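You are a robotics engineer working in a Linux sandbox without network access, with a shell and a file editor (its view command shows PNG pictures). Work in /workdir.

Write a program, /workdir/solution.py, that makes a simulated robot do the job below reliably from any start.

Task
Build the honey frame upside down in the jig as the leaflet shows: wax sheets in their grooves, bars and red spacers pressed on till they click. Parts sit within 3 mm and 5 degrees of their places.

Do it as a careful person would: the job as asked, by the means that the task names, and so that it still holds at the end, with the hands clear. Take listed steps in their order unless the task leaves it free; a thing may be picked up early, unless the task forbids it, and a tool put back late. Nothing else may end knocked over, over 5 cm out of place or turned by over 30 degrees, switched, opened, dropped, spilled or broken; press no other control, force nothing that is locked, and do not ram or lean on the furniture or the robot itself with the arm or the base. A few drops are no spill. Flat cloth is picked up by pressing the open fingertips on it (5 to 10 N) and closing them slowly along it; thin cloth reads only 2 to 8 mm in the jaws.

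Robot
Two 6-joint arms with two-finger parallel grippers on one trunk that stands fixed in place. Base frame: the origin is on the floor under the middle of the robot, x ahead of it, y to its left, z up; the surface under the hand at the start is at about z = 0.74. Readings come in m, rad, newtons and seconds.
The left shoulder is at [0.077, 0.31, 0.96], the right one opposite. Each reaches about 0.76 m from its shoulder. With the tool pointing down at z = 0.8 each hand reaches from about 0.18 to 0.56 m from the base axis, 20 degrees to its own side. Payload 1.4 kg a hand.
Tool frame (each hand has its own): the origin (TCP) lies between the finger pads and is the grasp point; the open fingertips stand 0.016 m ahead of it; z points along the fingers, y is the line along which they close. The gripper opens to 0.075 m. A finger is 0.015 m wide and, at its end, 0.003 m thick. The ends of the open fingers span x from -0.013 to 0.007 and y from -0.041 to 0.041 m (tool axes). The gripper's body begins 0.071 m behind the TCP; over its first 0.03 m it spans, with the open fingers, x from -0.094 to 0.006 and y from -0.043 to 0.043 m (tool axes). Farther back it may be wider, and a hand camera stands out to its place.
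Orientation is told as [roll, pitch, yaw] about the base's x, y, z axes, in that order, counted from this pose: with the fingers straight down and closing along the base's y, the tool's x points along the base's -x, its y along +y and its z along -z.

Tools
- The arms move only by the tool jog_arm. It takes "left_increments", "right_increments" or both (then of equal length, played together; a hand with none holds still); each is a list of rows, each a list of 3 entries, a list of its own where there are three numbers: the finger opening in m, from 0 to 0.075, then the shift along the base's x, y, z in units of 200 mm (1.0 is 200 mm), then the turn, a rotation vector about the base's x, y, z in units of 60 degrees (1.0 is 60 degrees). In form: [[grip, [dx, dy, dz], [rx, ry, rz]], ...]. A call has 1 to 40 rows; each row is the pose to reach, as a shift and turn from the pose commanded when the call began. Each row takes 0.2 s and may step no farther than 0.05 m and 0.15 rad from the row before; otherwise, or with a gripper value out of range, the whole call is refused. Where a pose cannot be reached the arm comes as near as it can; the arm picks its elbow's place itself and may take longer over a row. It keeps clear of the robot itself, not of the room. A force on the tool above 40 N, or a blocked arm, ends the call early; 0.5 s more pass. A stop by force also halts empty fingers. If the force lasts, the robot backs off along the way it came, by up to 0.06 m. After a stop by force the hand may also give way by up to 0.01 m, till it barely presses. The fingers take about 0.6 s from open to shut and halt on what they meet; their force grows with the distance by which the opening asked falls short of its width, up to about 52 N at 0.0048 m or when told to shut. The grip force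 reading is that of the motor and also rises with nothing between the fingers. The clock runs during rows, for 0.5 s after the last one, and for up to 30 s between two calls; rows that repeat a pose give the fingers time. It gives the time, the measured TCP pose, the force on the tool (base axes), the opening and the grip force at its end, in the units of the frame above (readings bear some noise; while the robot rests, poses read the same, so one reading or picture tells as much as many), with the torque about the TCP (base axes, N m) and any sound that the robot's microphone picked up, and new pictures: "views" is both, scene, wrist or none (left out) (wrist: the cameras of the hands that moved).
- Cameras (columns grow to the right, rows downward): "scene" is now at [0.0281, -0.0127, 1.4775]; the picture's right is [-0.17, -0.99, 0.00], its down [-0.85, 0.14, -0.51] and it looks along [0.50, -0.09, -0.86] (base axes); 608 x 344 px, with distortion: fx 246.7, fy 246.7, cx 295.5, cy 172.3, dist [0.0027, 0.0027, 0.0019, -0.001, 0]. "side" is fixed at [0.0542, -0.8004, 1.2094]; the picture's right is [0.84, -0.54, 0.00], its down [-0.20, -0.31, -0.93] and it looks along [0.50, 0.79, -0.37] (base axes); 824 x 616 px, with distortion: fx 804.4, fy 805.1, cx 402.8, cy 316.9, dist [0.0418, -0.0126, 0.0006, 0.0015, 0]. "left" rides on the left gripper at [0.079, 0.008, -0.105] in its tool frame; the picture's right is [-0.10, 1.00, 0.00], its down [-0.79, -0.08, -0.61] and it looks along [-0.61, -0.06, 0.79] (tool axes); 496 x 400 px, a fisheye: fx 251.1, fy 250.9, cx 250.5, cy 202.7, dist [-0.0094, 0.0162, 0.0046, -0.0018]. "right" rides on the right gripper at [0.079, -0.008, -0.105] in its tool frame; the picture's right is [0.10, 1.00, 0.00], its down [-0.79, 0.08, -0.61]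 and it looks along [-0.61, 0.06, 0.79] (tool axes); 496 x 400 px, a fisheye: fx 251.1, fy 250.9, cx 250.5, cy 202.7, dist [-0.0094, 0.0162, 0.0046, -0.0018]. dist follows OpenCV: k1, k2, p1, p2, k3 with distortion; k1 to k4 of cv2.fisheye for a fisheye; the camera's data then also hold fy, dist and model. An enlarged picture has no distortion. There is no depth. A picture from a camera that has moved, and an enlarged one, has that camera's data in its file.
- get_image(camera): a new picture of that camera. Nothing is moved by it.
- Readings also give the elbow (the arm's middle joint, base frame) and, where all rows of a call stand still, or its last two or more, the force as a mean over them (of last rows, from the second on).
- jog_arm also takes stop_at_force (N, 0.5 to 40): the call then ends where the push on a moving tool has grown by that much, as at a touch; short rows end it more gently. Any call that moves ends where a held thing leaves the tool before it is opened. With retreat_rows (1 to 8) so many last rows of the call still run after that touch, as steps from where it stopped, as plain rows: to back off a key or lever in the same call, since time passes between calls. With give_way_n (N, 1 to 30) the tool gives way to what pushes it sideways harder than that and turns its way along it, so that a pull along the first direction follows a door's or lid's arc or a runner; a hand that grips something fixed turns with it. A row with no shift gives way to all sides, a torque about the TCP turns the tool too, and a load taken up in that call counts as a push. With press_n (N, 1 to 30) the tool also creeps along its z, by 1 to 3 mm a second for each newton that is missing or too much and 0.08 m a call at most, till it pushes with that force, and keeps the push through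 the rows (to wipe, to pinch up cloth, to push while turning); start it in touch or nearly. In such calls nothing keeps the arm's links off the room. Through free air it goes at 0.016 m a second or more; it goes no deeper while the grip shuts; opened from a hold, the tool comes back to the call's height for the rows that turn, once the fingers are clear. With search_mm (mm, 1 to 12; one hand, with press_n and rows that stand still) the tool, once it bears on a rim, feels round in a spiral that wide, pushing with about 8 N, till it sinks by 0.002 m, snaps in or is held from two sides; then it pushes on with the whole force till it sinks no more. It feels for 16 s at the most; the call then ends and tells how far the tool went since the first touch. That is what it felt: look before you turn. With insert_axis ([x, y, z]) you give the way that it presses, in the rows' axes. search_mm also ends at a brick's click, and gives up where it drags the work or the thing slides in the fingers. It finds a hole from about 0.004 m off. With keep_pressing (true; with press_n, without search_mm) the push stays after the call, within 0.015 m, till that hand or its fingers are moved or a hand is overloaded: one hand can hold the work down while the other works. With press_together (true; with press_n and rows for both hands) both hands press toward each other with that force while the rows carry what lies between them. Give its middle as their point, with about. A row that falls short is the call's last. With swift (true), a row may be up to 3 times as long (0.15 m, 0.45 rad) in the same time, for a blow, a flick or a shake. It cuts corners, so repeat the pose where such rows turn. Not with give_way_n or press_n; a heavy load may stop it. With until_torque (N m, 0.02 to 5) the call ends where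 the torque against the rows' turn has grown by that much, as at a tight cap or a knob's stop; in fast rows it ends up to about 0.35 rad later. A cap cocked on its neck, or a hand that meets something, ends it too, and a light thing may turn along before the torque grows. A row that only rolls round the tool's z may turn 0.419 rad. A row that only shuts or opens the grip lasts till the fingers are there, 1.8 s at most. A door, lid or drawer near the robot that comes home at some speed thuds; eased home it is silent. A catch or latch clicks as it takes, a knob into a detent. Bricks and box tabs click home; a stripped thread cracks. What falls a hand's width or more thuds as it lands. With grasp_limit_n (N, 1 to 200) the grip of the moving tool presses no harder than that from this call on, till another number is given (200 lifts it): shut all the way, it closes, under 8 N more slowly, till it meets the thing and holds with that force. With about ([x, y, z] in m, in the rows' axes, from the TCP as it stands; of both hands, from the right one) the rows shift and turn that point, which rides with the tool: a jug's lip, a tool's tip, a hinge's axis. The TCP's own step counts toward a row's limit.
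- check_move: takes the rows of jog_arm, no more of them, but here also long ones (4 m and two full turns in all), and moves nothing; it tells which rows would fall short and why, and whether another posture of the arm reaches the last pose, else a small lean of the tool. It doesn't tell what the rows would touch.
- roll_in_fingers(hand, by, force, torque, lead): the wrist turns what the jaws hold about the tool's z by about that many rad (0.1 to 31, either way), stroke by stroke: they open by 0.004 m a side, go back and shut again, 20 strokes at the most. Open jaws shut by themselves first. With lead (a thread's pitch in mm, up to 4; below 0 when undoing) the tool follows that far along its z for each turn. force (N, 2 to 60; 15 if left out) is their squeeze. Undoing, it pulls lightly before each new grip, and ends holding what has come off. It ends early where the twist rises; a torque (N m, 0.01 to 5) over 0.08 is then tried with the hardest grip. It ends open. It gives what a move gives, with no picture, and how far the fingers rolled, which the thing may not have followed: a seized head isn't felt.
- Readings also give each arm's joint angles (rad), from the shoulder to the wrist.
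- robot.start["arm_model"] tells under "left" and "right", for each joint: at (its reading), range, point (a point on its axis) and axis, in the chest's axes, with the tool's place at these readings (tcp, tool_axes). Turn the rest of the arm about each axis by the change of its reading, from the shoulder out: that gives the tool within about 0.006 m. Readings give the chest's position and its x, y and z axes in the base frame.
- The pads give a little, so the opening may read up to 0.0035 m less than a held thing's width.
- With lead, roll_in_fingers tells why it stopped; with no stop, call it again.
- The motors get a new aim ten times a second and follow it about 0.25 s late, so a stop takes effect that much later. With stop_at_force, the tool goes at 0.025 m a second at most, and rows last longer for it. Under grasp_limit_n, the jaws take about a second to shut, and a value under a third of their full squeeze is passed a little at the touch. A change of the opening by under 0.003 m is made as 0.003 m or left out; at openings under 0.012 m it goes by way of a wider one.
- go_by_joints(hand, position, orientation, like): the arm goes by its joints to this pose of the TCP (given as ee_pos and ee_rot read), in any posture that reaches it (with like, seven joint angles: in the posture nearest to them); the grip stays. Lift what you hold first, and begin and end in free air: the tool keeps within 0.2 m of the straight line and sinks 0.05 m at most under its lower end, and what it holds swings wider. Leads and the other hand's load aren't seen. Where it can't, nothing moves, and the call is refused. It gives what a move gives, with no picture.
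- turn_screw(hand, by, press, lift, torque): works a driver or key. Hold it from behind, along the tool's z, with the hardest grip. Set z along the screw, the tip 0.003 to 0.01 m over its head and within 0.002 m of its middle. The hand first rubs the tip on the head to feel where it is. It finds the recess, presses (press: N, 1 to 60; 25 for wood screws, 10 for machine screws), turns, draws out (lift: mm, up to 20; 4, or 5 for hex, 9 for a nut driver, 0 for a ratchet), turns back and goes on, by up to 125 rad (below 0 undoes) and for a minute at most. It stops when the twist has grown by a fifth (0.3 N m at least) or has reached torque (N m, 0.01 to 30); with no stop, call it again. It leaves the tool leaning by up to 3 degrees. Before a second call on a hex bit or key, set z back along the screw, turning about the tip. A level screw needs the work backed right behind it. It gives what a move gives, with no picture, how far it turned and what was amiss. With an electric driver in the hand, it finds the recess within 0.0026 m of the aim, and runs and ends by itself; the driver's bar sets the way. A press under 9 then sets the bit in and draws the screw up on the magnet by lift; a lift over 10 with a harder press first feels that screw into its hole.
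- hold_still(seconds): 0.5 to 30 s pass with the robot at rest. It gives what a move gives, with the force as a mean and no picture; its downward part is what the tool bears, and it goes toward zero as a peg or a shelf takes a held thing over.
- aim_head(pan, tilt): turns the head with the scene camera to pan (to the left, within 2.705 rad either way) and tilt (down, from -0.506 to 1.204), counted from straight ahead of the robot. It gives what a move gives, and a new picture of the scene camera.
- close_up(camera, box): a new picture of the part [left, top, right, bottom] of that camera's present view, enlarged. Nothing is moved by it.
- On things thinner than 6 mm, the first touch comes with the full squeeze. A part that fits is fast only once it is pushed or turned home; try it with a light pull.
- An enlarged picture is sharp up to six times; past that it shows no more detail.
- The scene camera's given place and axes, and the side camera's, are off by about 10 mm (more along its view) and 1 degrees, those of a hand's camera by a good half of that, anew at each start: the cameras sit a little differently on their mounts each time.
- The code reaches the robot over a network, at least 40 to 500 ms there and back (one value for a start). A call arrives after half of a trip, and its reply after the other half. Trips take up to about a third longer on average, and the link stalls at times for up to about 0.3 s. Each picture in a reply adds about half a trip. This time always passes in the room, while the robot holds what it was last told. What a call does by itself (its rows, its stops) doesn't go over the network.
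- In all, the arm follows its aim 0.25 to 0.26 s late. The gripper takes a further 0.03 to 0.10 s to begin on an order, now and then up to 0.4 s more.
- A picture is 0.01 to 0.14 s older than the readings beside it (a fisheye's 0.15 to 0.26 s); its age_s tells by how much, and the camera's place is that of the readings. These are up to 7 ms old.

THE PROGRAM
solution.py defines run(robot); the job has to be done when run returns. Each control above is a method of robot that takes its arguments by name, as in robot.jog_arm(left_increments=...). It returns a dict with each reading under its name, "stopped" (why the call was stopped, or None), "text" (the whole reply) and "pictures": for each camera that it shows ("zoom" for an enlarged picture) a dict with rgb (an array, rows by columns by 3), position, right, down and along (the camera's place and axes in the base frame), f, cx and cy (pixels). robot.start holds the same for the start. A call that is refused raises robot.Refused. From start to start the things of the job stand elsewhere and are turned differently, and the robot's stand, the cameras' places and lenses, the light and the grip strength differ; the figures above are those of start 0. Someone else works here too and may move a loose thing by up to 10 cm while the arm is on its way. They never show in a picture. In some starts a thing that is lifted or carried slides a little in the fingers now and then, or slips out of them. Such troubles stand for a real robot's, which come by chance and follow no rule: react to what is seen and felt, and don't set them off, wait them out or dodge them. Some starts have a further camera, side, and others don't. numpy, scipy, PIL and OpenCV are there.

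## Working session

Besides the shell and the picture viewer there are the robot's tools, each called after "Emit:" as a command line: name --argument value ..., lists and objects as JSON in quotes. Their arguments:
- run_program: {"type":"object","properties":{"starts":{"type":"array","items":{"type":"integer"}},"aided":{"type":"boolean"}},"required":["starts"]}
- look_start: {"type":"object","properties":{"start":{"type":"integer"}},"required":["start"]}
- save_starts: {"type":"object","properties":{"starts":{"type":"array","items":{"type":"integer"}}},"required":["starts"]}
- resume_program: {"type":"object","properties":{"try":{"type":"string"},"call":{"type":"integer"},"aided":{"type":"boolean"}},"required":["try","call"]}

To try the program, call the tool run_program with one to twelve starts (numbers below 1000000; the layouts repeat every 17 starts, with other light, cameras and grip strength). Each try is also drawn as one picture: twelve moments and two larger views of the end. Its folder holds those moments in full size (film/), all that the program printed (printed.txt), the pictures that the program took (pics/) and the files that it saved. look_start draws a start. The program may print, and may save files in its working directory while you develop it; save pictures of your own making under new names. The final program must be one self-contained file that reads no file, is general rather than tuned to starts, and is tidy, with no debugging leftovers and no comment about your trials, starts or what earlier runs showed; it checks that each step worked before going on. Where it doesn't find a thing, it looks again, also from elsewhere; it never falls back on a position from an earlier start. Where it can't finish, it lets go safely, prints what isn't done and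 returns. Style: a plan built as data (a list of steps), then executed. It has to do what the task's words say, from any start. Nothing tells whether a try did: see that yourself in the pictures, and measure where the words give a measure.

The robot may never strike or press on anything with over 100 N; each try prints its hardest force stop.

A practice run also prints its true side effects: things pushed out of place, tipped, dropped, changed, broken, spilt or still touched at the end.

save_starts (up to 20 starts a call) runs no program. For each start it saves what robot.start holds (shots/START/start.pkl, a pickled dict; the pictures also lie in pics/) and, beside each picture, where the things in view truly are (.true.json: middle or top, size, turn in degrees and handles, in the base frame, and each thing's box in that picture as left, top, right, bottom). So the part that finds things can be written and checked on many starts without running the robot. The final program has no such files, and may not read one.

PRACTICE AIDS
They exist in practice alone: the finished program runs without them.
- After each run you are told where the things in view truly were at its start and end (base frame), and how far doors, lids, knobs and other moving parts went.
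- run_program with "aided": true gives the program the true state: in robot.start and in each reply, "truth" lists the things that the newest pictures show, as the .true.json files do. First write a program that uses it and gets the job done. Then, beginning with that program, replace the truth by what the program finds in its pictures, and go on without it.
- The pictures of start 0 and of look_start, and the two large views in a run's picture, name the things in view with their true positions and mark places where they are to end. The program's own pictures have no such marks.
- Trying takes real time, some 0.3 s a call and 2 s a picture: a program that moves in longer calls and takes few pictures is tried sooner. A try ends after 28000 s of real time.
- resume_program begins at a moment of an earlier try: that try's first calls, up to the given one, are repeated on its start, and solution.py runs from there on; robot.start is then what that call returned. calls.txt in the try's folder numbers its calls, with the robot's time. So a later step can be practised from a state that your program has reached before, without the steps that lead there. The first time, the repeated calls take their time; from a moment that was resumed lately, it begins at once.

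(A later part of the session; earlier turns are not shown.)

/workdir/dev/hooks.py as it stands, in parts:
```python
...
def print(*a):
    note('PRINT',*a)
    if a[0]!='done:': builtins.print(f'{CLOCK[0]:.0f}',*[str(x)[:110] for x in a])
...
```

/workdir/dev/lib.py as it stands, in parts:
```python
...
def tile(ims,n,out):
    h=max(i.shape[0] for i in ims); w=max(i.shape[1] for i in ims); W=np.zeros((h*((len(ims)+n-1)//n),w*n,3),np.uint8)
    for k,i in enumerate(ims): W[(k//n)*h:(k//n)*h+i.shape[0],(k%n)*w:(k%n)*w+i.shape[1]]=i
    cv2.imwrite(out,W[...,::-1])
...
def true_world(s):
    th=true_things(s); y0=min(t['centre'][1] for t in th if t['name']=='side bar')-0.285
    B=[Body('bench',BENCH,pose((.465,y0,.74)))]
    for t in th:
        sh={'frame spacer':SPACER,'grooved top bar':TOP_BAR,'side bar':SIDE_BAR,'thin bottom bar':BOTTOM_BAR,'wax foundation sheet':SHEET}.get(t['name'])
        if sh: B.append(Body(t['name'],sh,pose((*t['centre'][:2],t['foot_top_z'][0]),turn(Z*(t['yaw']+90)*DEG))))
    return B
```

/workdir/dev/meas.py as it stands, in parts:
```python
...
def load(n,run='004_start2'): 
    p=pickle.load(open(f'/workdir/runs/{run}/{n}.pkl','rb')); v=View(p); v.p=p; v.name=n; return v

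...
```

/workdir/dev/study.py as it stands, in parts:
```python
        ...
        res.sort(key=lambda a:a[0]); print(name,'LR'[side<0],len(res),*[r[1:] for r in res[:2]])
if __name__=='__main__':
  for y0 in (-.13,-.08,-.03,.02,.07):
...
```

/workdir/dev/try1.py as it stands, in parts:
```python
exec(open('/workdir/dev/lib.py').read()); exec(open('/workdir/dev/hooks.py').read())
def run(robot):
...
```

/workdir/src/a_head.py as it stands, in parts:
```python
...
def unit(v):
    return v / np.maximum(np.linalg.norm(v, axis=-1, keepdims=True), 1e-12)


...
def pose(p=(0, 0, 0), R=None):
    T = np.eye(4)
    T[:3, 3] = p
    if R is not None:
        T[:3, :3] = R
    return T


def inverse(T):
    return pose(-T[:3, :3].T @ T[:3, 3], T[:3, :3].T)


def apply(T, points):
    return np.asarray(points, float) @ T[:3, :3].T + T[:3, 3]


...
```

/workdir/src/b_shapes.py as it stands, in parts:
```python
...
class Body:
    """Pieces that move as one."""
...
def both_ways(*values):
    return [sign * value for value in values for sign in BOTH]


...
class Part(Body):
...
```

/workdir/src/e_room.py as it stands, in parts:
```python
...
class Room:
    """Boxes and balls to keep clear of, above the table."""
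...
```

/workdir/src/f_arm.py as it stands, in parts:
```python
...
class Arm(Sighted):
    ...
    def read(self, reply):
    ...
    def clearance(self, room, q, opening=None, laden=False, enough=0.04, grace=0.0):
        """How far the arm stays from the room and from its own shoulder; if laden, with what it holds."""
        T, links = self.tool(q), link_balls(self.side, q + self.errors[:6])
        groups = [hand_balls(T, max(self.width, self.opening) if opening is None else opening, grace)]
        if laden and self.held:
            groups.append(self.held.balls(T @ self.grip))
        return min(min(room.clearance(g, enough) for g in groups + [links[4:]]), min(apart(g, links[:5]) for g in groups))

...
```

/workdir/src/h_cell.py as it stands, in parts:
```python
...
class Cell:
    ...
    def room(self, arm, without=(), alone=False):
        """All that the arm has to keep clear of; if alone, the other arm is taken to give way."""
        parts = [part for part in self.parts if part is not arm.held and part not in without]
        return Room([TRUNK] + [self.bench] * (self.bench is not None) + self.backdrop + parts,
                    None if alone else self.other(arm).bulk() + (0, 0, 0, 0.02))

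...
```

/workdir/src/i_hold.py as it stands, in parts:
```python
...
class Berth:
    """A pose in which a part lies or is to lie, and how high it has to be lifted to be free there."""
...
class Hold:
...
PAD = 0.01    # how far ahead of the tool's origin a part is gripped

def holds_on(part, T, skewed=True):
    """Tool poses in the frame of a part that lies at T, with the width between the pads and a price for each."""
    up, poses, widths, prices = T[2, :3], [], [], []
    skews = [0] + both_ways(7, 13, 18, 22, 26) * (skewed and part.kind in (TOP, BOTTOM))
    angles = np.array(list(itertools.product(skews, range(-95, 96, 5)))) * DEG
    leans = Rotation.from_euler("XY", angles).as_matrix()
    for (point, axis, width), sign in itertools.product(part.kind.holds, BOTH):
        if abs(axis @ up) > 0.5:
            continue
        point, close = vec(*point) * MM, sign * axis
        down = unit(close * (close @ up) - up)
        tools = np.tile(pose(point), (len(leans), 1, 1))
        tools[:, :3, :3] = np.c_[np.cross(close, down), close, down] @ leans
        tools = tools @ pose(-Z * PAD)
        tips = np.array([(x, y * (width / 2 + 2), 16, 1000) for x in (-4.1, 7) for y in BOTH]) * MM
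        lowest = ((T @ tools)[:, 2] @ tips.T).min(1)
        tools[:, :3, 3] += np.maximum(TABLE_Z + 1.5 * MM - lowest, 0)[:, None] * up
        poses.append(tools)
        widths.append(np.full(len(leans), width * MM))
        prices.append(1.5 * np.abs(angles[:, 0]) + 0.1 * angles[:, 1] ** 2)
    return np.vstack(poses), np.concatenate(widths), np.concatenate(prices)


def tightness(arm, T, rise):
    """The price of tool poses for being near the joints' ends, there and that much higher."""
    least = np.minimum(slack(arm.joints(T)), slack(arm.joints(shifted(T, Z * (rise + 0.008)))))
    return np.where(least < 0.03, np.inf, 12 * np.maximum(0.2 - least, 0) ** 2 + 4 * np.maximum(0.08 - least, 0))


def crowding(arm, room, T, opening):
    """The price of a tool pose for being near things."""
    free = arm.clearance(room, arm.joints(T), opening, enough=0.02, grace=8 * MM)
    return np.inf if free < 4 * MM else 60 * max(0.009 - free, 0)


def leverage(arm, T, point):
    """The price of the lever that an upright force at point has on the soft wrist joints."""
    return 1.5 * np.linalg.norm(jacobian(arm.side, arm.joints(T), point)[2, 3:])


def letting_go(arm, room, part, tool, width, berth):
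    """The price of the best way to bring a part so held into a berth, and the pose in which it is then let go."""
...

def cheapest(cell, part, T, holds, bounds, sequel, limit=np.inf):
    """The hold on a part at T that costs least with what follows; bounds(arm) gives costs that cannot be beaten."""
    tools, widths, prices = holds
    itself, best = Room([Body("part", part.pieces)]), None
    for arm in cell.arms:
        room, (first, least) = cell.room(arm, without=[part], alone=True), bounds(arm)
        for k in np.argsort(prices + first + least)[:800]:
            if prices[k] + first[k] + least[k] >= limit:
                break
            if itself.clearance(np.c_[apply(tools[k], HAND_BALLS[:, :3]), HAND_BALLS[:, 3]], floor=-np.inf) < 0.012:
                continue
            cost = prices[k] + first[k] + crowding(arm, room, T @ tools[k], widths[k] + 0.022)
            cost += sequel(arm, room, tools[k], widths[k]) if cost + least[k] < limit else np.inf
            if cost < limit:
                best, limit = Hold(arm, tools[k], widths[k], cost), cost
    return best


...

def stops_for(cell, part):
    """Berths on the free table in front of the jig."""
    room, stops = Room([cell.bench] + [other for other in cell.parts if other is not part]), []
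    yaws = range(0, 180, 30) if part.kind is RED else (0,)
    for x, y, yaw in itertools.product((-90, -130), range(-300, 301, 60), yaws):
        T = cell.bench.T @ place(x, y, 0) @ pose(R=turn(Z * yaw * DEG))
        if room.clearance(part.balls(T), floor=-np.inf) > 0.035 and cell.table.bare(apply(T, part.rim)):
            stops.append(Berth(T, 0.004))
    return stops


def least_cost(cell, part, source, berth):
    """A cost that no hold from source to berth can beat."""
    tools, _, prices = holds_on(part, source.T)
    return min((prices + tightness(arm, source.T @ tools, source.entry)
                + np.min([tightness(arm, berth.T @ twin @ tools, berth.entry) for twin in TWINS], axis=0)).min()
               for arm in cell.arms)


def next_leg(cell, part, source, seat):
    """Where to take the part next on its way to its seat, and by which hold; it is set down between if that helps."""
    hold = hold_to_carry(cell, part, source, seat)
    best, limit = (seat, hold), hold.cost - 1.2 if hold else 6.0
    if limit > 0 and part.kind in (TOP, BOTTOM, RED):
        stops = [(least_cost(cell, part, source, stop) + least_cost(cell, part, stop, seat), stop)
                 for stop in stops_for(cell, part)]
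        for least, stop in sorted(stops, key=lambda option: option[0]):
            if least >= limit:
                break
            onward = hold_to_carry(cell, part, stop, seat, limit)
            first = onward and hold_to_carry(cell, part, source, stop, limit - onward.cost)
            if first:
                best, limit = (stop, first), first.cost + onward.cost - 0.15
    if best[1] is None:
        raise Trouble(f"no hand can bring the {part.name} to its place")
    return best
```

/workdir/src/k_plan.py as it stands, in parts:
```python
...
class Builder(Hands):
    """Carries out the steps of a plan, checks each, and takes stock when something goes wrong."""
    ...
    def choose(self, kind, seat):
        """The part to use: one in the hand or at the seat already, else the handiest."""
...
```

```bash
cd /workdir; cat > dev/study2.py <<'E'
exec(open('/workdir/dev/lib.py').read())
class Fake:
    def __init__(s,k): s.start=pickle.load(open(f'/workdir/shots/{k}/start.pkl','rb'))
class Bare:
    def bare(s,p): return True
KIND={'frame spacer':RED,'grooved top bar':TOP,'side bar':SIDE,'thin bottom bar':BOTTOM,'wax foundation sheet':WAX}
def fake_cell(s):
    c=Builder(Fake(s)); W=true_world(s); c.bench=Body('bench',BENCH,W[0].T,False); c.parts=[Part(KIND[b.name],b.T) for b in W[1:]]; c.backdrop=[Body('wall',WALL,c.bench.T)]; c.table=Bare()
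    return c
def desc(h,p):
    if not h: return 'NONE'
    T=p.T@h.tool; return f"{h.arm.name[0]}{h.cost:.1f}@{(apply(h.tool,Z*.01)*1e3).round().astype(int).tolist()[1:]}w{h.width*1e3:.0f}t{np.degrees(np.arccos(-T[2,2])):.0f}k{np.degrees(np.arcsin(abs(T[2,1]))):.0f}".replace(', ',',').replace('k0','')
if __name__=='__main__':
  for s in map(int,sys.argv[1:]):
    c=fake_cell(s); out=[]; t=time.time()
    for step in PLAN:
        seat=c.seat(step); p=c.choose(step.kind,seat); o=''
        try:
          for _ in range(3):
            B,h=next_leg(c,p,Berth(p.T,.025 if p.kind in(SIDE,WAX) else .01),seat); o+=desc(h,p); p.T=B.T
            if B is seat: break
            g=gap(np.eye(4),inverse(c.bench.T)@B.T); o+=f'>({g[0]*1e3:.0f},{g[1]*1e3:.0f},{np.degrees(g[5]):.0f})'
        except Trouble: o+='NONE'
        out.append(o); p.T=seat.T; p.seated=True
    print(s,round(c.bench.T[1,3],2),' | '.join(out[:2]+out[4:] if s>4 else out),f'{time.time()-t:.0f}s',flush=True)
E
(OMP_NUM_THREADS=1 python dev/study2.py 0 1 2 3 4 5 6 7 > /tmp/a.txt 2>&1 & OMP_NUM_THREADS=1 python dev/study2.py 8 9 10 11 12 13 14 15 16 > /tmp/b.txt 2>&1; wait); cat /tmp/a.txt /tmp/b.txt
```

```text
0 -0.03 r0.7@[25,13]w22t32k13 | l0.4@[0,80]w9t70 | l0.1@[0,80]w9t20 | l0.0@[0,80]w9t10 | r0.1@[-15,88]w2t50 | r0.0@[0,88]w2t35 | r0.6@[-40,4]w10t41k7 | l0.3@[0,12]w37t50 | l0.1@[0,10]w20t25>(-90,-60,0)r0.2@[0,12]w37t35 17s
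1 -0.08 r0.1@[25,8]w22t15 | r0.7@[0,126]w9t80 | l0.2@[0,80]w9t30 | l0.0@[0,80]w9t10 | r0.1@[-15,88]w2t45 | r0.1@[0,88]w2t45 | r0.7@[-40,10]w10t31k7 | l0.3@[0,12]w37t50 | l0.0@[0,10]w20t25>(-90,0,0)r0.3@[0,12]w37t35 12s
2 0.02 l0.1@[25,10]w22t30 | l0.3@[0,80]w9t50 | l0.0@[0,80]w22t15 | l0.0@[0,80]w22t15 | r0.1@[-15,88]w2t55 | r0.0@[0,88]w2t35 | l0.6@[40,4]w10t41k7 | l0.2@[0,12]w37t35 | l0.0@[0,12]w37t10>(-90,-60,30)r0.2@[0,12]w37t35 14s
3 -0.03 r0.1@[-25,9]w22t30 | l0.4@[0,80]w9t70 | l0.1@[0,80]w9t20 | l0.0@[0,80]w9t10 | r0.1@[-15,88]w2t50 | r0.0@[0,88]w2t35 | r0.6@[-20,7]w10t32k13 | l0.3@[0,12]w37t50 | NONE 20s
4 -0.03 r0.4@[-25,10]w22t30 | l0.4@[0,80]w9t70 | l0.1@[0,80]w9t20 | l0.0@[0,80]w9t10 | r0.1@[-15,88]w2t50 | r0.0@[0,88]w2t35 | r0.5@[-20,8]w10t41k7 | l0.3@[0,12]w37t30 | r0.0@[0,9]w37t5>(-90,-60,30)r0.2@[0,12]w37t35 16s
5 0.07 l0.1@[25,8]w22t15 | l0.2@[0,80]w22t40 | r0.9@[0,88]w2t55 | r0.1@[0,88]w2t40 | l0.6@[20,7]w10t32k13 | l0.4@[0,12]w37t50 | l0.0@[0,9]w20t0>(-90,-120,60)r0.2@[0,12]w37t35 14s
6 -0.03 l1.4@[-50,15]w22t46k26 | l0.4@[0,80]w9t70 | r0.1@[-15,88]w2t50 | r0.0@[0,88]w2t35 | r0.9@[-40,12]w10t42k13 | l0.3@[0,12]w37t50 | l0.0@[0,10]w37t20>(-90,-60,0)r0.2@[0,12]w37t35 14s
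7 0.02 l1.3@[-140,14]w22t48k18 | l0.3@[0,80]w9t50 | r0.1@[-15,88]w2t55 | r0.0@[0,88]w2t35 | r0.2@[20,10]w10t35 | l0.3@[0,12]w37t50 | l0.0@[0,9]w20t5>(-90,0,60)r0.2@[0,12]w37t35 15s
8 0.02 l0.1@[25,8]w22t5 | l0.3@[0,80]w9t50 | r0.1@[-15,88]w2t55 | r0.0@[0,88]w2t35 | r0.3@[-20,11]w10t40 | l0.2@[0,12]w37t35 | l0.4@[0,12]w37t40>(-90,-240,0)r0.2@[0,12]w37t35 18s
9 -0.03 r0.1@[25,8]w22t0 | l0.4@[0,80]w9t70 | r0.1@[-15,88]w2t50 | r0.0@[0,88]w2t35 | l0.3@[40,11]w10t40 | l0.4@[0,12]w37t30 | l0.5@[0,12]w37t40>(-90,-180,0)r0.2@[0,12]w37t35 17s
10 -0.08 r0.1@[25,8]w22t0 | r0.7@[0,126]w9t80 | r0.1@[-15,88]w2t45 | r0.1@[0,88]w2t45 | r0.2@[20,10]w10t35 | l0.0@[0,10]w20t35>(-90,0,30)l0.3@[0,12]w37t50 | l0.1@[0,10]w37t35>(-90,-120,0)r0.2@[0,12]w37t35 30s
11 -0.13 r0.1@[-25,8]w22t10 | r0.5@[0,80]w9t65 | r0.0@[0,88]w2t35 | r0.2@[-45,88]w2t20 | r0.4@[-20,7]w10t31k7 | l0.3@[0,12]w37t35 | l0.0@[0,10]w20t35>(-90,0,0)r0.2@[0,12]w37t35 15s
12 -0.03 r0.1@[-25,10]w22t30 | l0.4@[0,80]w9t70 | r0.1@[-15,88]w2t50 | r0.0@[0,88]w2t35 | r0.6@[-40,4]w10t41k7 | l0.2@[0,12]w37t35 | l0.0@[0,10]w37t20>(-90,-60,30)r0.2@[0,12]w37t35 14s
13 -0.03 r0.1@[-25,10]w22t35 | l0.4@[0,80]w9t70 | r0.1@[-15,88]w2t50 | r0.0@[0,88]w2t35 | r0.6@[-40,4]w10t41k7 | l0.2@[0,12]w37t35 | l0.0@[0,9]w37t10>(-90,-60,30)r0.2@[0,12]w37t35 14s
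14 -0.08 r0.1@[-25,8]w22t0 | r0.7@[0,126]w9t80 | r0.1@[-15,88]w2t45 | r0.1@[0,88]w2t45 | r0.1@[20,10]w10t30 | l0.3@[0,12]w37t50 | l0.0@[0,9]w37t10>(-90,0,30)r0.2@[0,12]w37t35 12s
15 0.07 l0.1@[25,10]w22t25 | l0.2@[0,80]w22t40 | r0.9@[0,88]w2t55 | r0.1@[0,88]w2t40 | l0.5@[20,8]w10t41k7 | l0.2@[0,12]w37t35 | l0.1@[0,10]w37t35>(-90,-300,30)r0.2@[0,12]w37t35 15s
16 -0.03 r0.1@[-25,10]w22t35 | l0.4@[0,80]w9t70 | r0.1@[-15,88]w2t50 | r0.0@[0,88]w2t35 | r1.0@[-20,12]w10t43k18 | l0.3@[0,12]w37t50 | l0.0@[0,10]w37t25>(-90,-120,0)r0.2@[0,12]w37t35 14s
```

```bash
cd /workdir; python - <<'E'
p='src/i_hold.py'; s=open(p).read()
a=s.index("def holds_on("); b=s.index("def tightness(")
s=s[:a]+'''class Holds:
    """Many ways to hold a part that lies at T, as tool poses in its frame, with a width and a price for each.

    The pads may meet it askew; once lifted it lies flat against them, and the tool has the settled pose.
    """

    def __init__(self, part, T, skewed=True):
        up, options = T[2, :3], []
        skews = [(0, 0)] + skewed * {RED: [(twist, 0) for twist in both_ways(10, 20)], SIDE: [], WAX: []}.get(
            part.kind, [(0, skew) for skew in both_ways(7, 13, 18, 22, 26)])
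        angles = np.array([(*skew, lean) for skew in skews for lean in range(-95, 96, 5)]) * DEG
        for (point, axis, width), sign in itertools.product(part.kind.holds, BOTH):
            if abs(axis @ up) > 0.5:
                continue
            close = sign * axis
            down = unit(close * (close @ up) - up)
            tools, settled = np.tile(pose(vec(*point) * MM), (2, len(angles), 1, 1))
            for poses, turns in ((tools, angles), (settled, angles * Z)):
                poses[:, :3, :3] = np.c_[np.cross(close, down), close, down] @ Rotation.from_euler("ZXY", turns).as_matrix()
            tips = np.array([(x, y * (width / 2 + 2), 16 - PAD / MM, 1000) for x in (-4.1, 7) for y in BOTH]) * MM
            rise = np.maximum(TABLE_Z + 1.5 * MM - ((T @ tools)[:, 2] @ tips.T).min(1), 0)[:, None] * up
            tools[:, :3, 3] += rise
            settled[:, :3, 3] += rise
            options.append((tools @ pose(-Z * PAD), settled @ pose(-Z * PAD), np.full(len(angles), width * MM),
                            1.5 * np.abs(angles[:, :2]).sum(1) + 0.1 * angles[:, 2] ** 2))
        self.tools, self.settled, self.widths, self.prices = map(np.concatenate, zip(*options))
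        self.pads = (self.tools @ (0, 0, PAD, 1))[:, :3]

    def reach(self, arm, source, berth):
        """For each hold, the price of reaching it at the source and at the berth."""
        return (tightness(arm, source.T @ self.tools, source.entry),
                np.min([tightness(arm, berth.T @ twin @ self.settled, berth.entry) for twin in TWINS], axis=0))


'''+s[b:]
a=s.index("def cheapest("); b=s.index("def stops_for(")
s=s[:a]+'''def cheapest(cell, part, T, holds, prices, bounds, sequel, limit=np.inf):
    """The hold on a part at T that costs least with what follows.

    bounds(arm) gives the cost of reaching each hold, and one that its sequel cannot beat.
    """
    itself, best = Room([Body("part", part.pieces)]), None
    for arm in cell.arms:
        room, (first, least) = cell.room(arm, without=[part], alone=True), bounds(arm)
        for k in np.argsort(prices + first + least)[:800]:
            tool, width = holds.tools[k], holds.widths[k]
            if prices[k] + first[k] + least[k] >= limit:
                break
            if itself.clearance(np.c_[apply(tool, HAND_BALLS[:, :3]), HAND_BALLS[:, 3]], floor=-np.inf) < 0.012:
                continue
            cost = prices[k] + first[k] + crowding(arm, room, T @ tool, width + 0.022)
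            cost += sequel(arm, room, holds.settled[k], width) if cost + least[k] < limit else np.inf
            if cost < limit:
                best, limit = Hold(arm, tool, width, cost), cost
    return best


def hold_to_carry(cell, part, source, berth, limit=np.inf):
    """The best hold by which one arm takes the part from one berth to the other, or None."""
    holds = Holds(part, source.T)
    lopsided = 2 * np.linalg.norm(np.cross(holds.pads - part.centre, source.T[2, :3]), axis=1)
    return cheapest(cell, part, source.T, holds, holds.prices + lopsided, lambda arm: holds.reach(arm, source, berth),
                    lambda arm, room, tool, width: letting_go(arm, room, part, tool, width, berth)[0], limit)


def hold_to_press(cell, part, point):
    """The best hold by which to push a point of the part down, or None."""
    holds = Holds(part, part.T, skewed=False)
    aside = 12 * np.linalg.norm((holds.pads - point)[:, :2], axis=1)
    return cheapest(cell, part, part.T, holds, holds.prices + aside,
                    lambda arm: (tightness(arm, part.T @ holds.tools, 0.02), np.zeros(len(aside))),
                    lambda arm, room, tool, width: leverage(arm, part.T @ tool, apply(part.T, point)))


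'''+s[b:]
a=s.index("    tools, _, prices = holds_on(part, source.T)"); b=s.index("def next_leg(")
s=s[:a]+'''    holds = Holds(part, source.T)
    return min((holds.prices + sum(holds.reach(arm, source, berth))).min() for arm in cell.arms)


'''+s[b:]
open(p,'w').write(s)
E
(OMP_NUM_THREADS=1 python dev/study2.py 0 3 6  > /tmp/a.txt 2>&1 & OMP_NUM_THREADS=1 python dev/study2.py 7 9 10 > /tmp/b.txt 2>&1; wait); cat /tmp/a.txt /tmp/b.txt
```

```text
0 -0.03 r0.7@[25,13]w22t32k13 | l0.4@[0,80]w9t70 | l0.1@[0,80]w9t20 | l0.0@[0,80]w9t10 | r0.1@[-15,88]w2t50 | r0.0@[0,88]w2t35 | r0.6@[-20,7]w10t32k13 | l0.3@[0,12]w37t50 | l0.1@[0,10]w20t25>(-90,-60,0)r0.2@[0,12]w37t35 21s
3 -0.03 r0.1@[-25,9]w22t30 | l0.4@[0,80]w9t70 | l0.1@[0,80]w9t20 | l0.0@[0,80]w9t10 | r0.1@[-15,88]w2t50 | r0.0@[0,88]w2t35 | r0.6@[-20,8]w10t37k13 | l0.3@[0,12]w37t50 | l0.8@[0,11]w20t50>(-90,-120,0)r0.2@[0,12]w37t35 55s
6 -0.03 l1.2@[-50,15]w22t46k26 | l0.4@[0,80]w9t70 | r0.1@[-15,88]w2t50 | r0.0@[0,88]w2t35 | r0.9@[-20,12]w10t35k18 | l0.3@[0,12]w37t50 | l0.0@[0,10]w37t20>(-90,-60,0)r0.2@[0,12]w37t35 18s
7 0.02 l1.1@[-50,15]w22t46k26 | l0.3@[0,80]w9t50 | r0.1@[-15,88]w2t55 | r0.0@[0,88]w2t35 | r0.2@[20,10]w10t35 | l0.3@[0,12]w37t50 | l0.0@[0,9]w20t5>(-90,0,60)r0.2@[0,12]w37t35 18s
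9 -0.03 r0.1@[25,8]w22t0 | l0.4@[0,80]w9t70 | r0.1@[-15,88]w2t50 | r0.0@[0,88]w2t35 | l0.3@[40,11]w10t40 | l0.4@[0,12]w37t30 | l0.5@[0,12]w37t40>(-90,-180,0)r0.2@[0,12]w37t35 38s
10 -0.08 r0.1@[-25,8]w22t0 | r0.7@[0,126]w9t80 | r0.1@[-15,88]w2t45 | r0.1@[0,88]w2t45 | r0.2@[20,10]w10t35 | l0.7@[0,12]w37t25 | l0.1@[0,10]w37t35>(-90,-120,0)r0.2@[0,12]w37t35 20s
```

Emit:
run_program --starts '[0,1,3,5,6,9,10,11]' --aided true

```text
start 0: the program ran to its end; ended at 1235 s after 556 calls; force stops 0; side effects: cf post3 is still touched; picture: runs/021_start0/film.png
truly, at the start (base frame, m): grooved top bar middle [0.647, -0.207, 0.748], turned 87.0 degrees; wax foundation sheet middle [0.451, -0.385, 0.804], turned -90.0 degrees; wax foundation sheet middle [0.509, -0.385, 0.804], turned -90.0 degrees; side bar middle [0.54, 0.355, 0.816], turned -90.0 degrees; side bar middle [0.54, 0.305, 0.816], turned -90.0 degrees; side bar middle [0.54, 0.255, 0.816], turned -90.0 degrees; thin bottom bar middle [0.605, -0.03, 0.755], turned -90.0 degrees; frame spacer middle [0.467, 0.312, 0.747], turned -122.0 degrees; frame spacer middle [0.537, 0.109, 0.747], turned -24.0 degrees
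truly, at the end (base frame, m): grooved top bar middle [0.465, -0.031, 0.768], turned 90.0 degrees; wax foundation sheet middle [0.451, -0.385, 0.804], turned -90.0 degrees; wax foundation sheet middle [0.509, -0.385, 0.804], turned -90.0 degrees; side bar middle [0.54, 0.355, 0.816], turned -90.0 degrees; side bar middle [0.54, 0.305, 0.816], turned -90.0 degrees; side bar middle [0.241, -0.422, 0.982], turned -35.0 degrees; thin bottom bar middle [0.64, -0.033, 0.752], turned -104.0 degrees; frame spacer middle [0.467, 0.312, 0.747], turned -122.0 degrees; frame spacer middle [0.537, 0.109, 0.747], turned -24.0 degrees
97 setback: the right arm was stopped: stopped in row 9 (right hand): the held thing left the tool; the commanded pose is 
373 setback: the side bar does not click
467 setback: the side bar does not click
626 setback: the side bar does not click
797 setback: the side bar does not go in
911 setback: the side bar does not go in
1073 setback: the side bar does not click
1217 setback: the side bar does not go in
1234 NOT DONE: press on the right side bar
1234 NOT DONE: press on the middle side bar
1234 NOT DONE: press on the left side bar
1234 NOT DONE: slide the left wax sheet into its grooves
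1234 NOT DONE: slide the right wax sheet into its grooves
1234 NOT DONE: press on the bottom bar
1234 NOT DONE: press on the left spacer
1234 NOT DONE: press on the right spacer

start 1: the program ran to its end; ended at 917 s after 405 calls; force stops 0; side effects: cf post3 is still touched; picture: runs/021_start1/film.png
truly, at the start (base frame, m): grooved top bar middle [0.556, -0.136, 0.748], turned -86.0 degrees; wax foundation sheet middle [0.451, -0.435, 0.804], turned -90.0 degrees; wax foundation sheet middle [0.509, -0.435, 0.804], turned -90.0 degrees; side bar middle [0.54, 0.305, 0.816], turned -90.0 degrees; side bar middle [0.54, 0.255, 0.816], turned -90.0 degrees; side bar middle [0.54, 0.205, 0.816], turned -90.0 degrees; thin bottom bar middle [0.653, -0.107, 0.745], turned -103.0 degrees; frame spacer middle [0.62, 0.275, 0.747], turned 95.0 degrees; frame spacer middle [0.296, 0.083, 0.747], turned -70.0 degrees
truly, at the end (base frame, m): grooved top bar middle [0.385, -0.085, 0.751], turned 96.0 degrees; wax foundation sheet middle [0.451, -0.435, 0.804], turned -90.0 degrees; wax foundation sheet middle [0.509, -0.435, 0.804], turned -90.0 degrees; side bar middle [0.54, 0.305, 0.816], turned -90.0 degrees; side bar middle [0.54, 0.255, 0.816], turned -90.0 degrees; side bar middle [0.222, 0.379, 0.993], turned -142.0 degrees; thin bottom bar middle [0.653, -0.107, 0.745], turned -103.0 degrees; frame spacer middle [0.62, 0.275, 0.747], turned 95.0 degrees; frame spacer middle [0.296, 0.083, 0.747], turned -70.0 degrees
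120 setback: the side bar is not seen where it should be
347 setback: the side bar does not go in
472 setback: the side bar does not go in
696 setback: the side bar does not go in
899 setback: the side bar does not go in
907 setback: the side bar cannot be put down as it is held
907 setback: the side bar cannot be put down as it is held
907 setback: the side bar cannot be put down as it is held
917 NOT DONE: press on the right side bar
917 NOT DONE: press on the middle side bar
917 NOT DONE: press on the left side bar
917 NOT DONE: slide the left wax sheet into its grooves
917 NOT DONE: slide the right wax sheet into its grooves
917 NOT DONE: press on the bottom bar
917 NOT DONE: press on the left spacer
917 NOT DONE: press on the right spacer

start 3: the program ran to its end; ended at 817 s after 346 calls; force stops 0; side effects: none; picture: runs/021_start3/film.png
truly, at the start (base frame, m): grooved top bar middle [0.557, -0.016, 0.748], turned -89.0 degrees; wax foundation sheet middle [0.451, -0.385, 0.804], turned -90.0 degrees; wax foundation sheet middle [0.509, -0.385, 0.804], turned -90.0 degrees; side bar middle [0.54, 0.355, 0.816], turned -90.0 degrees; side bar middle [0.54, 0.305, 0.816], turned -90.0 degrees; side bar middle [0.54, 0.255, 0.816], turned -90.0 degrees; thin bottom bar middle [0.606, -0.028, 0.755], turned -90.0 degrees; frame spacer middle [0.708, 0.239, 0.747], turned 55.0 degrees; frame spacer middle [0.524, 0.411, 0.747], turned -75.0 degrees
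truly, at the end (base frame, m): grooved top bar middle [0.465, -0.029, 0.768], turned -90.0 degrees; wax foundation sheet middle [0.466, 0.057, 0.83], turned 90.0 degrees; wax foundation sheet middle [0.466, -0.116, 0.83], turned 90.0 degrees; side bar middle [0.465, 0.144, 0.83], turned 90.0 degrees; side bar middle [0.465, -0.029, 0.83], turned -90.0 degrees; side bar middle [0.466, -0.203, 0.83], turned -90.0 degrees; thin bottom bar middle [0.558, -0.039, 0.745], turned -81.0 degrees; frame spacer middle [0.708, 0.239, 0.747], turned 55.0 degrees; frame spacer middle [0.524, 0.411, 0.747], turned -75.0 degrees
732 setback: the hand does not get to the bottom bar
753 setback: no hand can bring the bottom bar to its place
766 setback: no hand can bring the bottom bar to its place
766 setback: no hand can bring the bottom bar to its place
766 setback: no hand can bring the bottom bar to its place
766 setback: no hand can bring the bottom bar to its place
766 setback: no hand can bring the bottom bar to its place
766 setback: no hand can bring the bottom bar to its place
766 NOT DONE: press on the bottom bar
766 NOT DONE: press on the left spacer
766 NOT DONE: press on the right spacer

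start 5: the program ran to its end; ended at 1437 s after 554 calls; force stops 0; side effects: none; picture: runs/021_start5/film.png
truly, at the start (base frame, m): grooved top bar middle [0.548, 0.095, 0.748], turned -88.0 degrees; wax foundation sheet middle [0.451, -0.285, 0.804], turned -90.0 degrees; wax foundation sheet middle [0.509, -0.285, 0.804], turned -90.0 degrees; side bar middle [0.54, 0.455, 0.816], turned -90.0 degrees; side bar middle [0.54, 0.405, 0.816], turned -90.0 degrees; side bar middle [0.54, 0.355, 0.816], turned -90.0 degrees; thin bottom bar middle [0.609, 0.058, 0.755], turned -91.0 degrees; frame spacer middle [0.449, 0.403, 0.747], turned -82.0 degrees; frame spacer middle [0.397, 0.252, 0.747], turned -130.0 degrees; mini feeder lid middle [0.29, -0.795, 0.753], turned -90.0 degrees
truly, at the end (base frame, m): grooved top bar middle [0.465, 0.071, 0.768], turned -90.0 degrees; wax foundation sheet middle [0.464, 0.157, 0.83], turned -90.0 degrees; wax foundation sheet middle [0.466, -0.016, 0.83], turned -90.0 degrees; side bar middle [0.464, 0.244, 0.83], turned -90.0 degrees; side bar middle [0.465, 0.071, 0.83], turned -89.0 degrees; side bar middle [0.466, -0.103, 0.83], turned 90.0 degrees; thin bottom bar middle [0.465, 0.071, 0.895], turned -90.0 degrees; frame spacer middle [0.466, -0.12, 0.768], turned -90.0 degrees; frame spacer middle [0.464, 0.261, 0.768], turned 91.0 degrees

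start 6: the program ran to its end; ended at 225 s after 156 calls; force stops 0; side effects: none; picture: runs/021_start6/film.png
truly, at the start (base frame, m): grooved top bar middle [0.682, 0.025, 0.748], turned 91.0 degrees; wax foundation sheet middle [0.451, -0.385, 0.804], turned -90.0 degrees; wax foundation sheet middle [0.509, -0.385, 0.804], turned -90.0 degrees; side bar middle [0.54, 0.355, 0.816], turned -90.0 degrees; side bar middle [0.54, 0.305, 0.816], turned -90.0 degrees; side bar middle [0.54, 0.255, 0.816], turned -90.0 degrees; thin bottom bar middle [0.632, -0.05, 0.745], turned -89.0 degrees; frame spacer middle [0.577, 0.169, 0.747], turned 157.0 degrees; frame spacer middle [0.395, 0.005, 0.747], turned -5.0 degrees
truly, at the end (base frame, m): grooved top bar middle [0.484, -0.019, 0.771], turned 106.0 degrees; wax foundation sheet middle [0.451, -0.385, 0.804], turned -90.0 degrees; wax foundation sheet middle [0.509, -0.385, 0.804], turned -90.0 degrees; side bar middle [0.54, 0.355, 0.816], turned -90.0 degrees; side bar middle [0.54, 0.305, 0.816], turned -90.0 degrees; side bar middle [0.54, 0.255, 0.816], turned -90.0 degrees; thin bottom bar middle [0.632, -0.05, 0.745], turned -89.0 degrees; frame spacer middle [0.577, 0.169, 0.747], turned 157.0 degrees; frame spacer middle [0.395, 0.005, 0.747], turned -5.0 degrees
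83 setback: the hand does not get to the top bar
131 setback: the top bar is not between the fingers
199 setback: the left arm was stopped: stopped in row 3 (left hand): the held thing left the tool; the commanded pose is no
214 setback: no top bar is to be seen
214 setback: no top bar is to be seen
214 setback: no top bar is to be seen
214 setback: no top bar is to be seen
214 setback: no top bar is to be seen
214 NOT DONE: lay the top bar in the jig, groove up
214 NOT DONE: press on the right side bar
214 NOT DONE: press on the middle side bar
214 NOT DONE: press on the left side bar
214 NOT DONE: slide the left wax sheet into its grooves
214 NOT DONE: slide the right wax sheet into its grooves
214 NOT DONE: press on the bottom bar
214 NOT DONE: press on the left spacer
214 NOT DONE: press on the right spacer

start 9: the program ran to its end; ended at 1227 s after 453 calls; force stops 0; side effects: none; picture: runs/021_start9/film.png
truly, at the start (base frame, m): grooved top bar middle [0.325, 0.024, 0.748], turned 97.0 degrees; wax foundation sheet middle [0.451, -0.385, 0.804], turned -90.0 degrees; wax foundation sheet middle [0.509, -0.385, 0.804], turned -90.0 degrees; side bar middle [0.54, 0.355, 0.816], turned -90.0 degrees; side bar middle [0.54, 0.305, 0.816], turned -90.0 degrees; side bar middle [0.54, 0.255, 0.816], turned -90.0 degrees; thin bottom bar middle [0.585, -0.047, 0.752], turned -72.0 degrees; frame spacer middle [0.709, 0.253, 0.747], turned -9.0 degrees; frame spacer middle [0.59, 0.174, 0.747], turned -118.0 degrees
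truly, at the end (base frame, m): grooved top bar middle [0.465, -0.03, 0.768], turned 90.0 degrees; wax foundation sheet middle [0.465, 0.058, 0.83], turned 90.0 degrees; wax foundation sheet middle [0.465, -0.116, 0.83], turned 91.0 degrees; side bar middle [0.464, 0.144, 0.83], turned 90.0 degrees; side bar middle [0.465, -0.03, 0.83], turned 90.0 degrees; side bar middle [0.466, -0.203, 0.83], turned -90.0 degrees; thin bottom bar middle [0.465, -0.03, 0.895], turned -90.0 degrees; frame spacer middle [0.466, -0.22, 0.768], turned 89.0 degrees; frame spacer middle [0.464, 0.161, 0.768], turned -89.0 degrees

start 10: the program ran to its end; ended at 329 s after 194 calls; force stops 0; side effects: none; picture: runs/021_start10/film.png
truly, at the start (base frame, m): grooved top bar middle [0.343, -0.098, 0.748], turned 94.0 degrees; wax foundation sheet middle [0.451, -0.435, 0.804], turned -90.0 degrees; wax foundation sheet middle [0.509, -0.435, 0.804], turned -90.0 degrees; side bar middle [0.54, 0.305, 0.816], turned -90.0 degrees; side bar middle [0.54, 0.255, 0.816], turned -90.0 degrees; side bar middle [0.54, 0.205, 0.816], turned -90.0 degrees; thin bottom bar middle [0.555, -0.092, 0.745], turned -86.0 degrees; frame spacer middle [0.581, 0.114, 0.747], turned 82.0 degrees; frame spacer middle [0.637, 0.159, 0.747], turned -156.0 degrees; honey frame leaflet middle [0.784, -0.177, 0.873], turned -84.0 degrees
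truly, at the end (base frame, m): grooved top bar middle [0.465, -0.08, 0.768], turned 90.0 degrees; wax foundation sheet middle [0.451, -0.435, 0.804], turned -90.0 degrees; wax foundation sheet middle [0.509, -0.435, 0.804], turned -90.0 degrees; side bar middle [0.54, 0.305, 0.816], turned -90.0 degrees; side bar middle [0.54, 0.255, 0.816], turned -90.0 degrees; side bar middle [0.461, -0.257, 0.831], turned -90.0 degrees; thin bottom bar middle [0.555, -0.092, 0.745], turned -86.0 degrees; frame spacer middle [0.581, 0.114, 0.747], turned 82.0 degrees; frame spacer middle [0.637, 0.159, 0.747], turned -156.0 degrees
310 setback: the side bar is not seen where it should be
315 setback: no hand can bring the side bar to its place
315 setback: no hand can bring the side bar to its place
315 setback: no hand can bring the side bar to its place
315 setback: no hand can bring the side bar to its place
315 setback: no hand can bring the side bar to its place
315 setback: no hand can bring the side bar to its place
315 setback: no hand can bring the side bar to its place
315 NOT DONE: press on the right side bar
315 NOT DONE: press on the middle side bar
315 NOT DONE: press on the left side bar
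315 NOT DONE: slide the left wax sheet into its grooves
315 NOT DONE: slide the right wax sheet into its grooves
315 NOT DONE: press on the bottom bar
315 NOT DONE: press on the left spacer
315 NOT DONE: press on the right spacer

start 11: the program ran to its end; ended at 457 s after 212 calls; force stops 0; side effects: cf post1 is still touched; picture: runs/021_start11/film.png
truly, at the start (base frame, m): grooved top bar middle [0.564, -0.143, 0.748], turned -91.0 degrees; wax foundation sheet middle [0.451, -0.485, 0.804], turned -90.0 degrees; wax foundation sheet middle [0.509, -0.485, 0.804], turned -90.0 degrees; side bar middle [0.54, 0.255, 0.816], turned -90.0 degrees; side bar middle [0.54, 0.205, 0.816], turned -90.0 degrees; side bar middle [0.54, 0.155, 0.816], turned -90.0 degrees; thin bottom bar middle [0.605, -0.13, 0.755], turned -90.0 degrees; frame spacer middle [0.372, 0.227, 0.747], turned -88.0 degrees; frame spacer middle [0.619, 0.088, 0.747], turned -113.0 degrees
truly, at the end (base frame, m): grooved top bar middle [0.468, -0.021, 0.78], turned -84.0 degrees; wax foundation sheet middle [0.451, -0.485, 0.804], turned -90.0 degrees; wax foundation sheet middle [0.509, -0.485, 0.804], turned -90.0 degrees; side bar middle [0.205, 0.444, 0.955], turned -56.0 degrees; side bar middle [0.53, -0.014, 0.78], turned -84.0 degrees; side bar middle [0.549, -0.186, 0.78], turned -84.0 degrees; thin bottom bar middle [0.605, -0.13, 0.755], turned -90.0 degrees; frame spacer middle [0.372, 0.227, 0.747], turned -88.0 degrees; frame spacer middle [0.619, 0.088, 0.747], turned -113.0 degrees
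159 setback: the side bar is not seen where it should be
441 setback: the left arm cannot go straight there
450 setback: the left arm cannot reach there
450 setback: the left arm cannot reach there
450 setback: the left arm cannot reach there
450 setback: the left arm cannot reach there
450 setback: the left arm cannot reach there
450 setback: the left arm cannot reach there
457 NOT DONE: press on the left side bar
457 NOT DONE: slide the left wax sheet into its grooves
457 NOT DONE: slide the right wax sheet into its grooves
457 NOT DONE: press on the bottom bar
457 NOT DONE: press on the left spacer
457 NOT DONE: press on the right spacer
```

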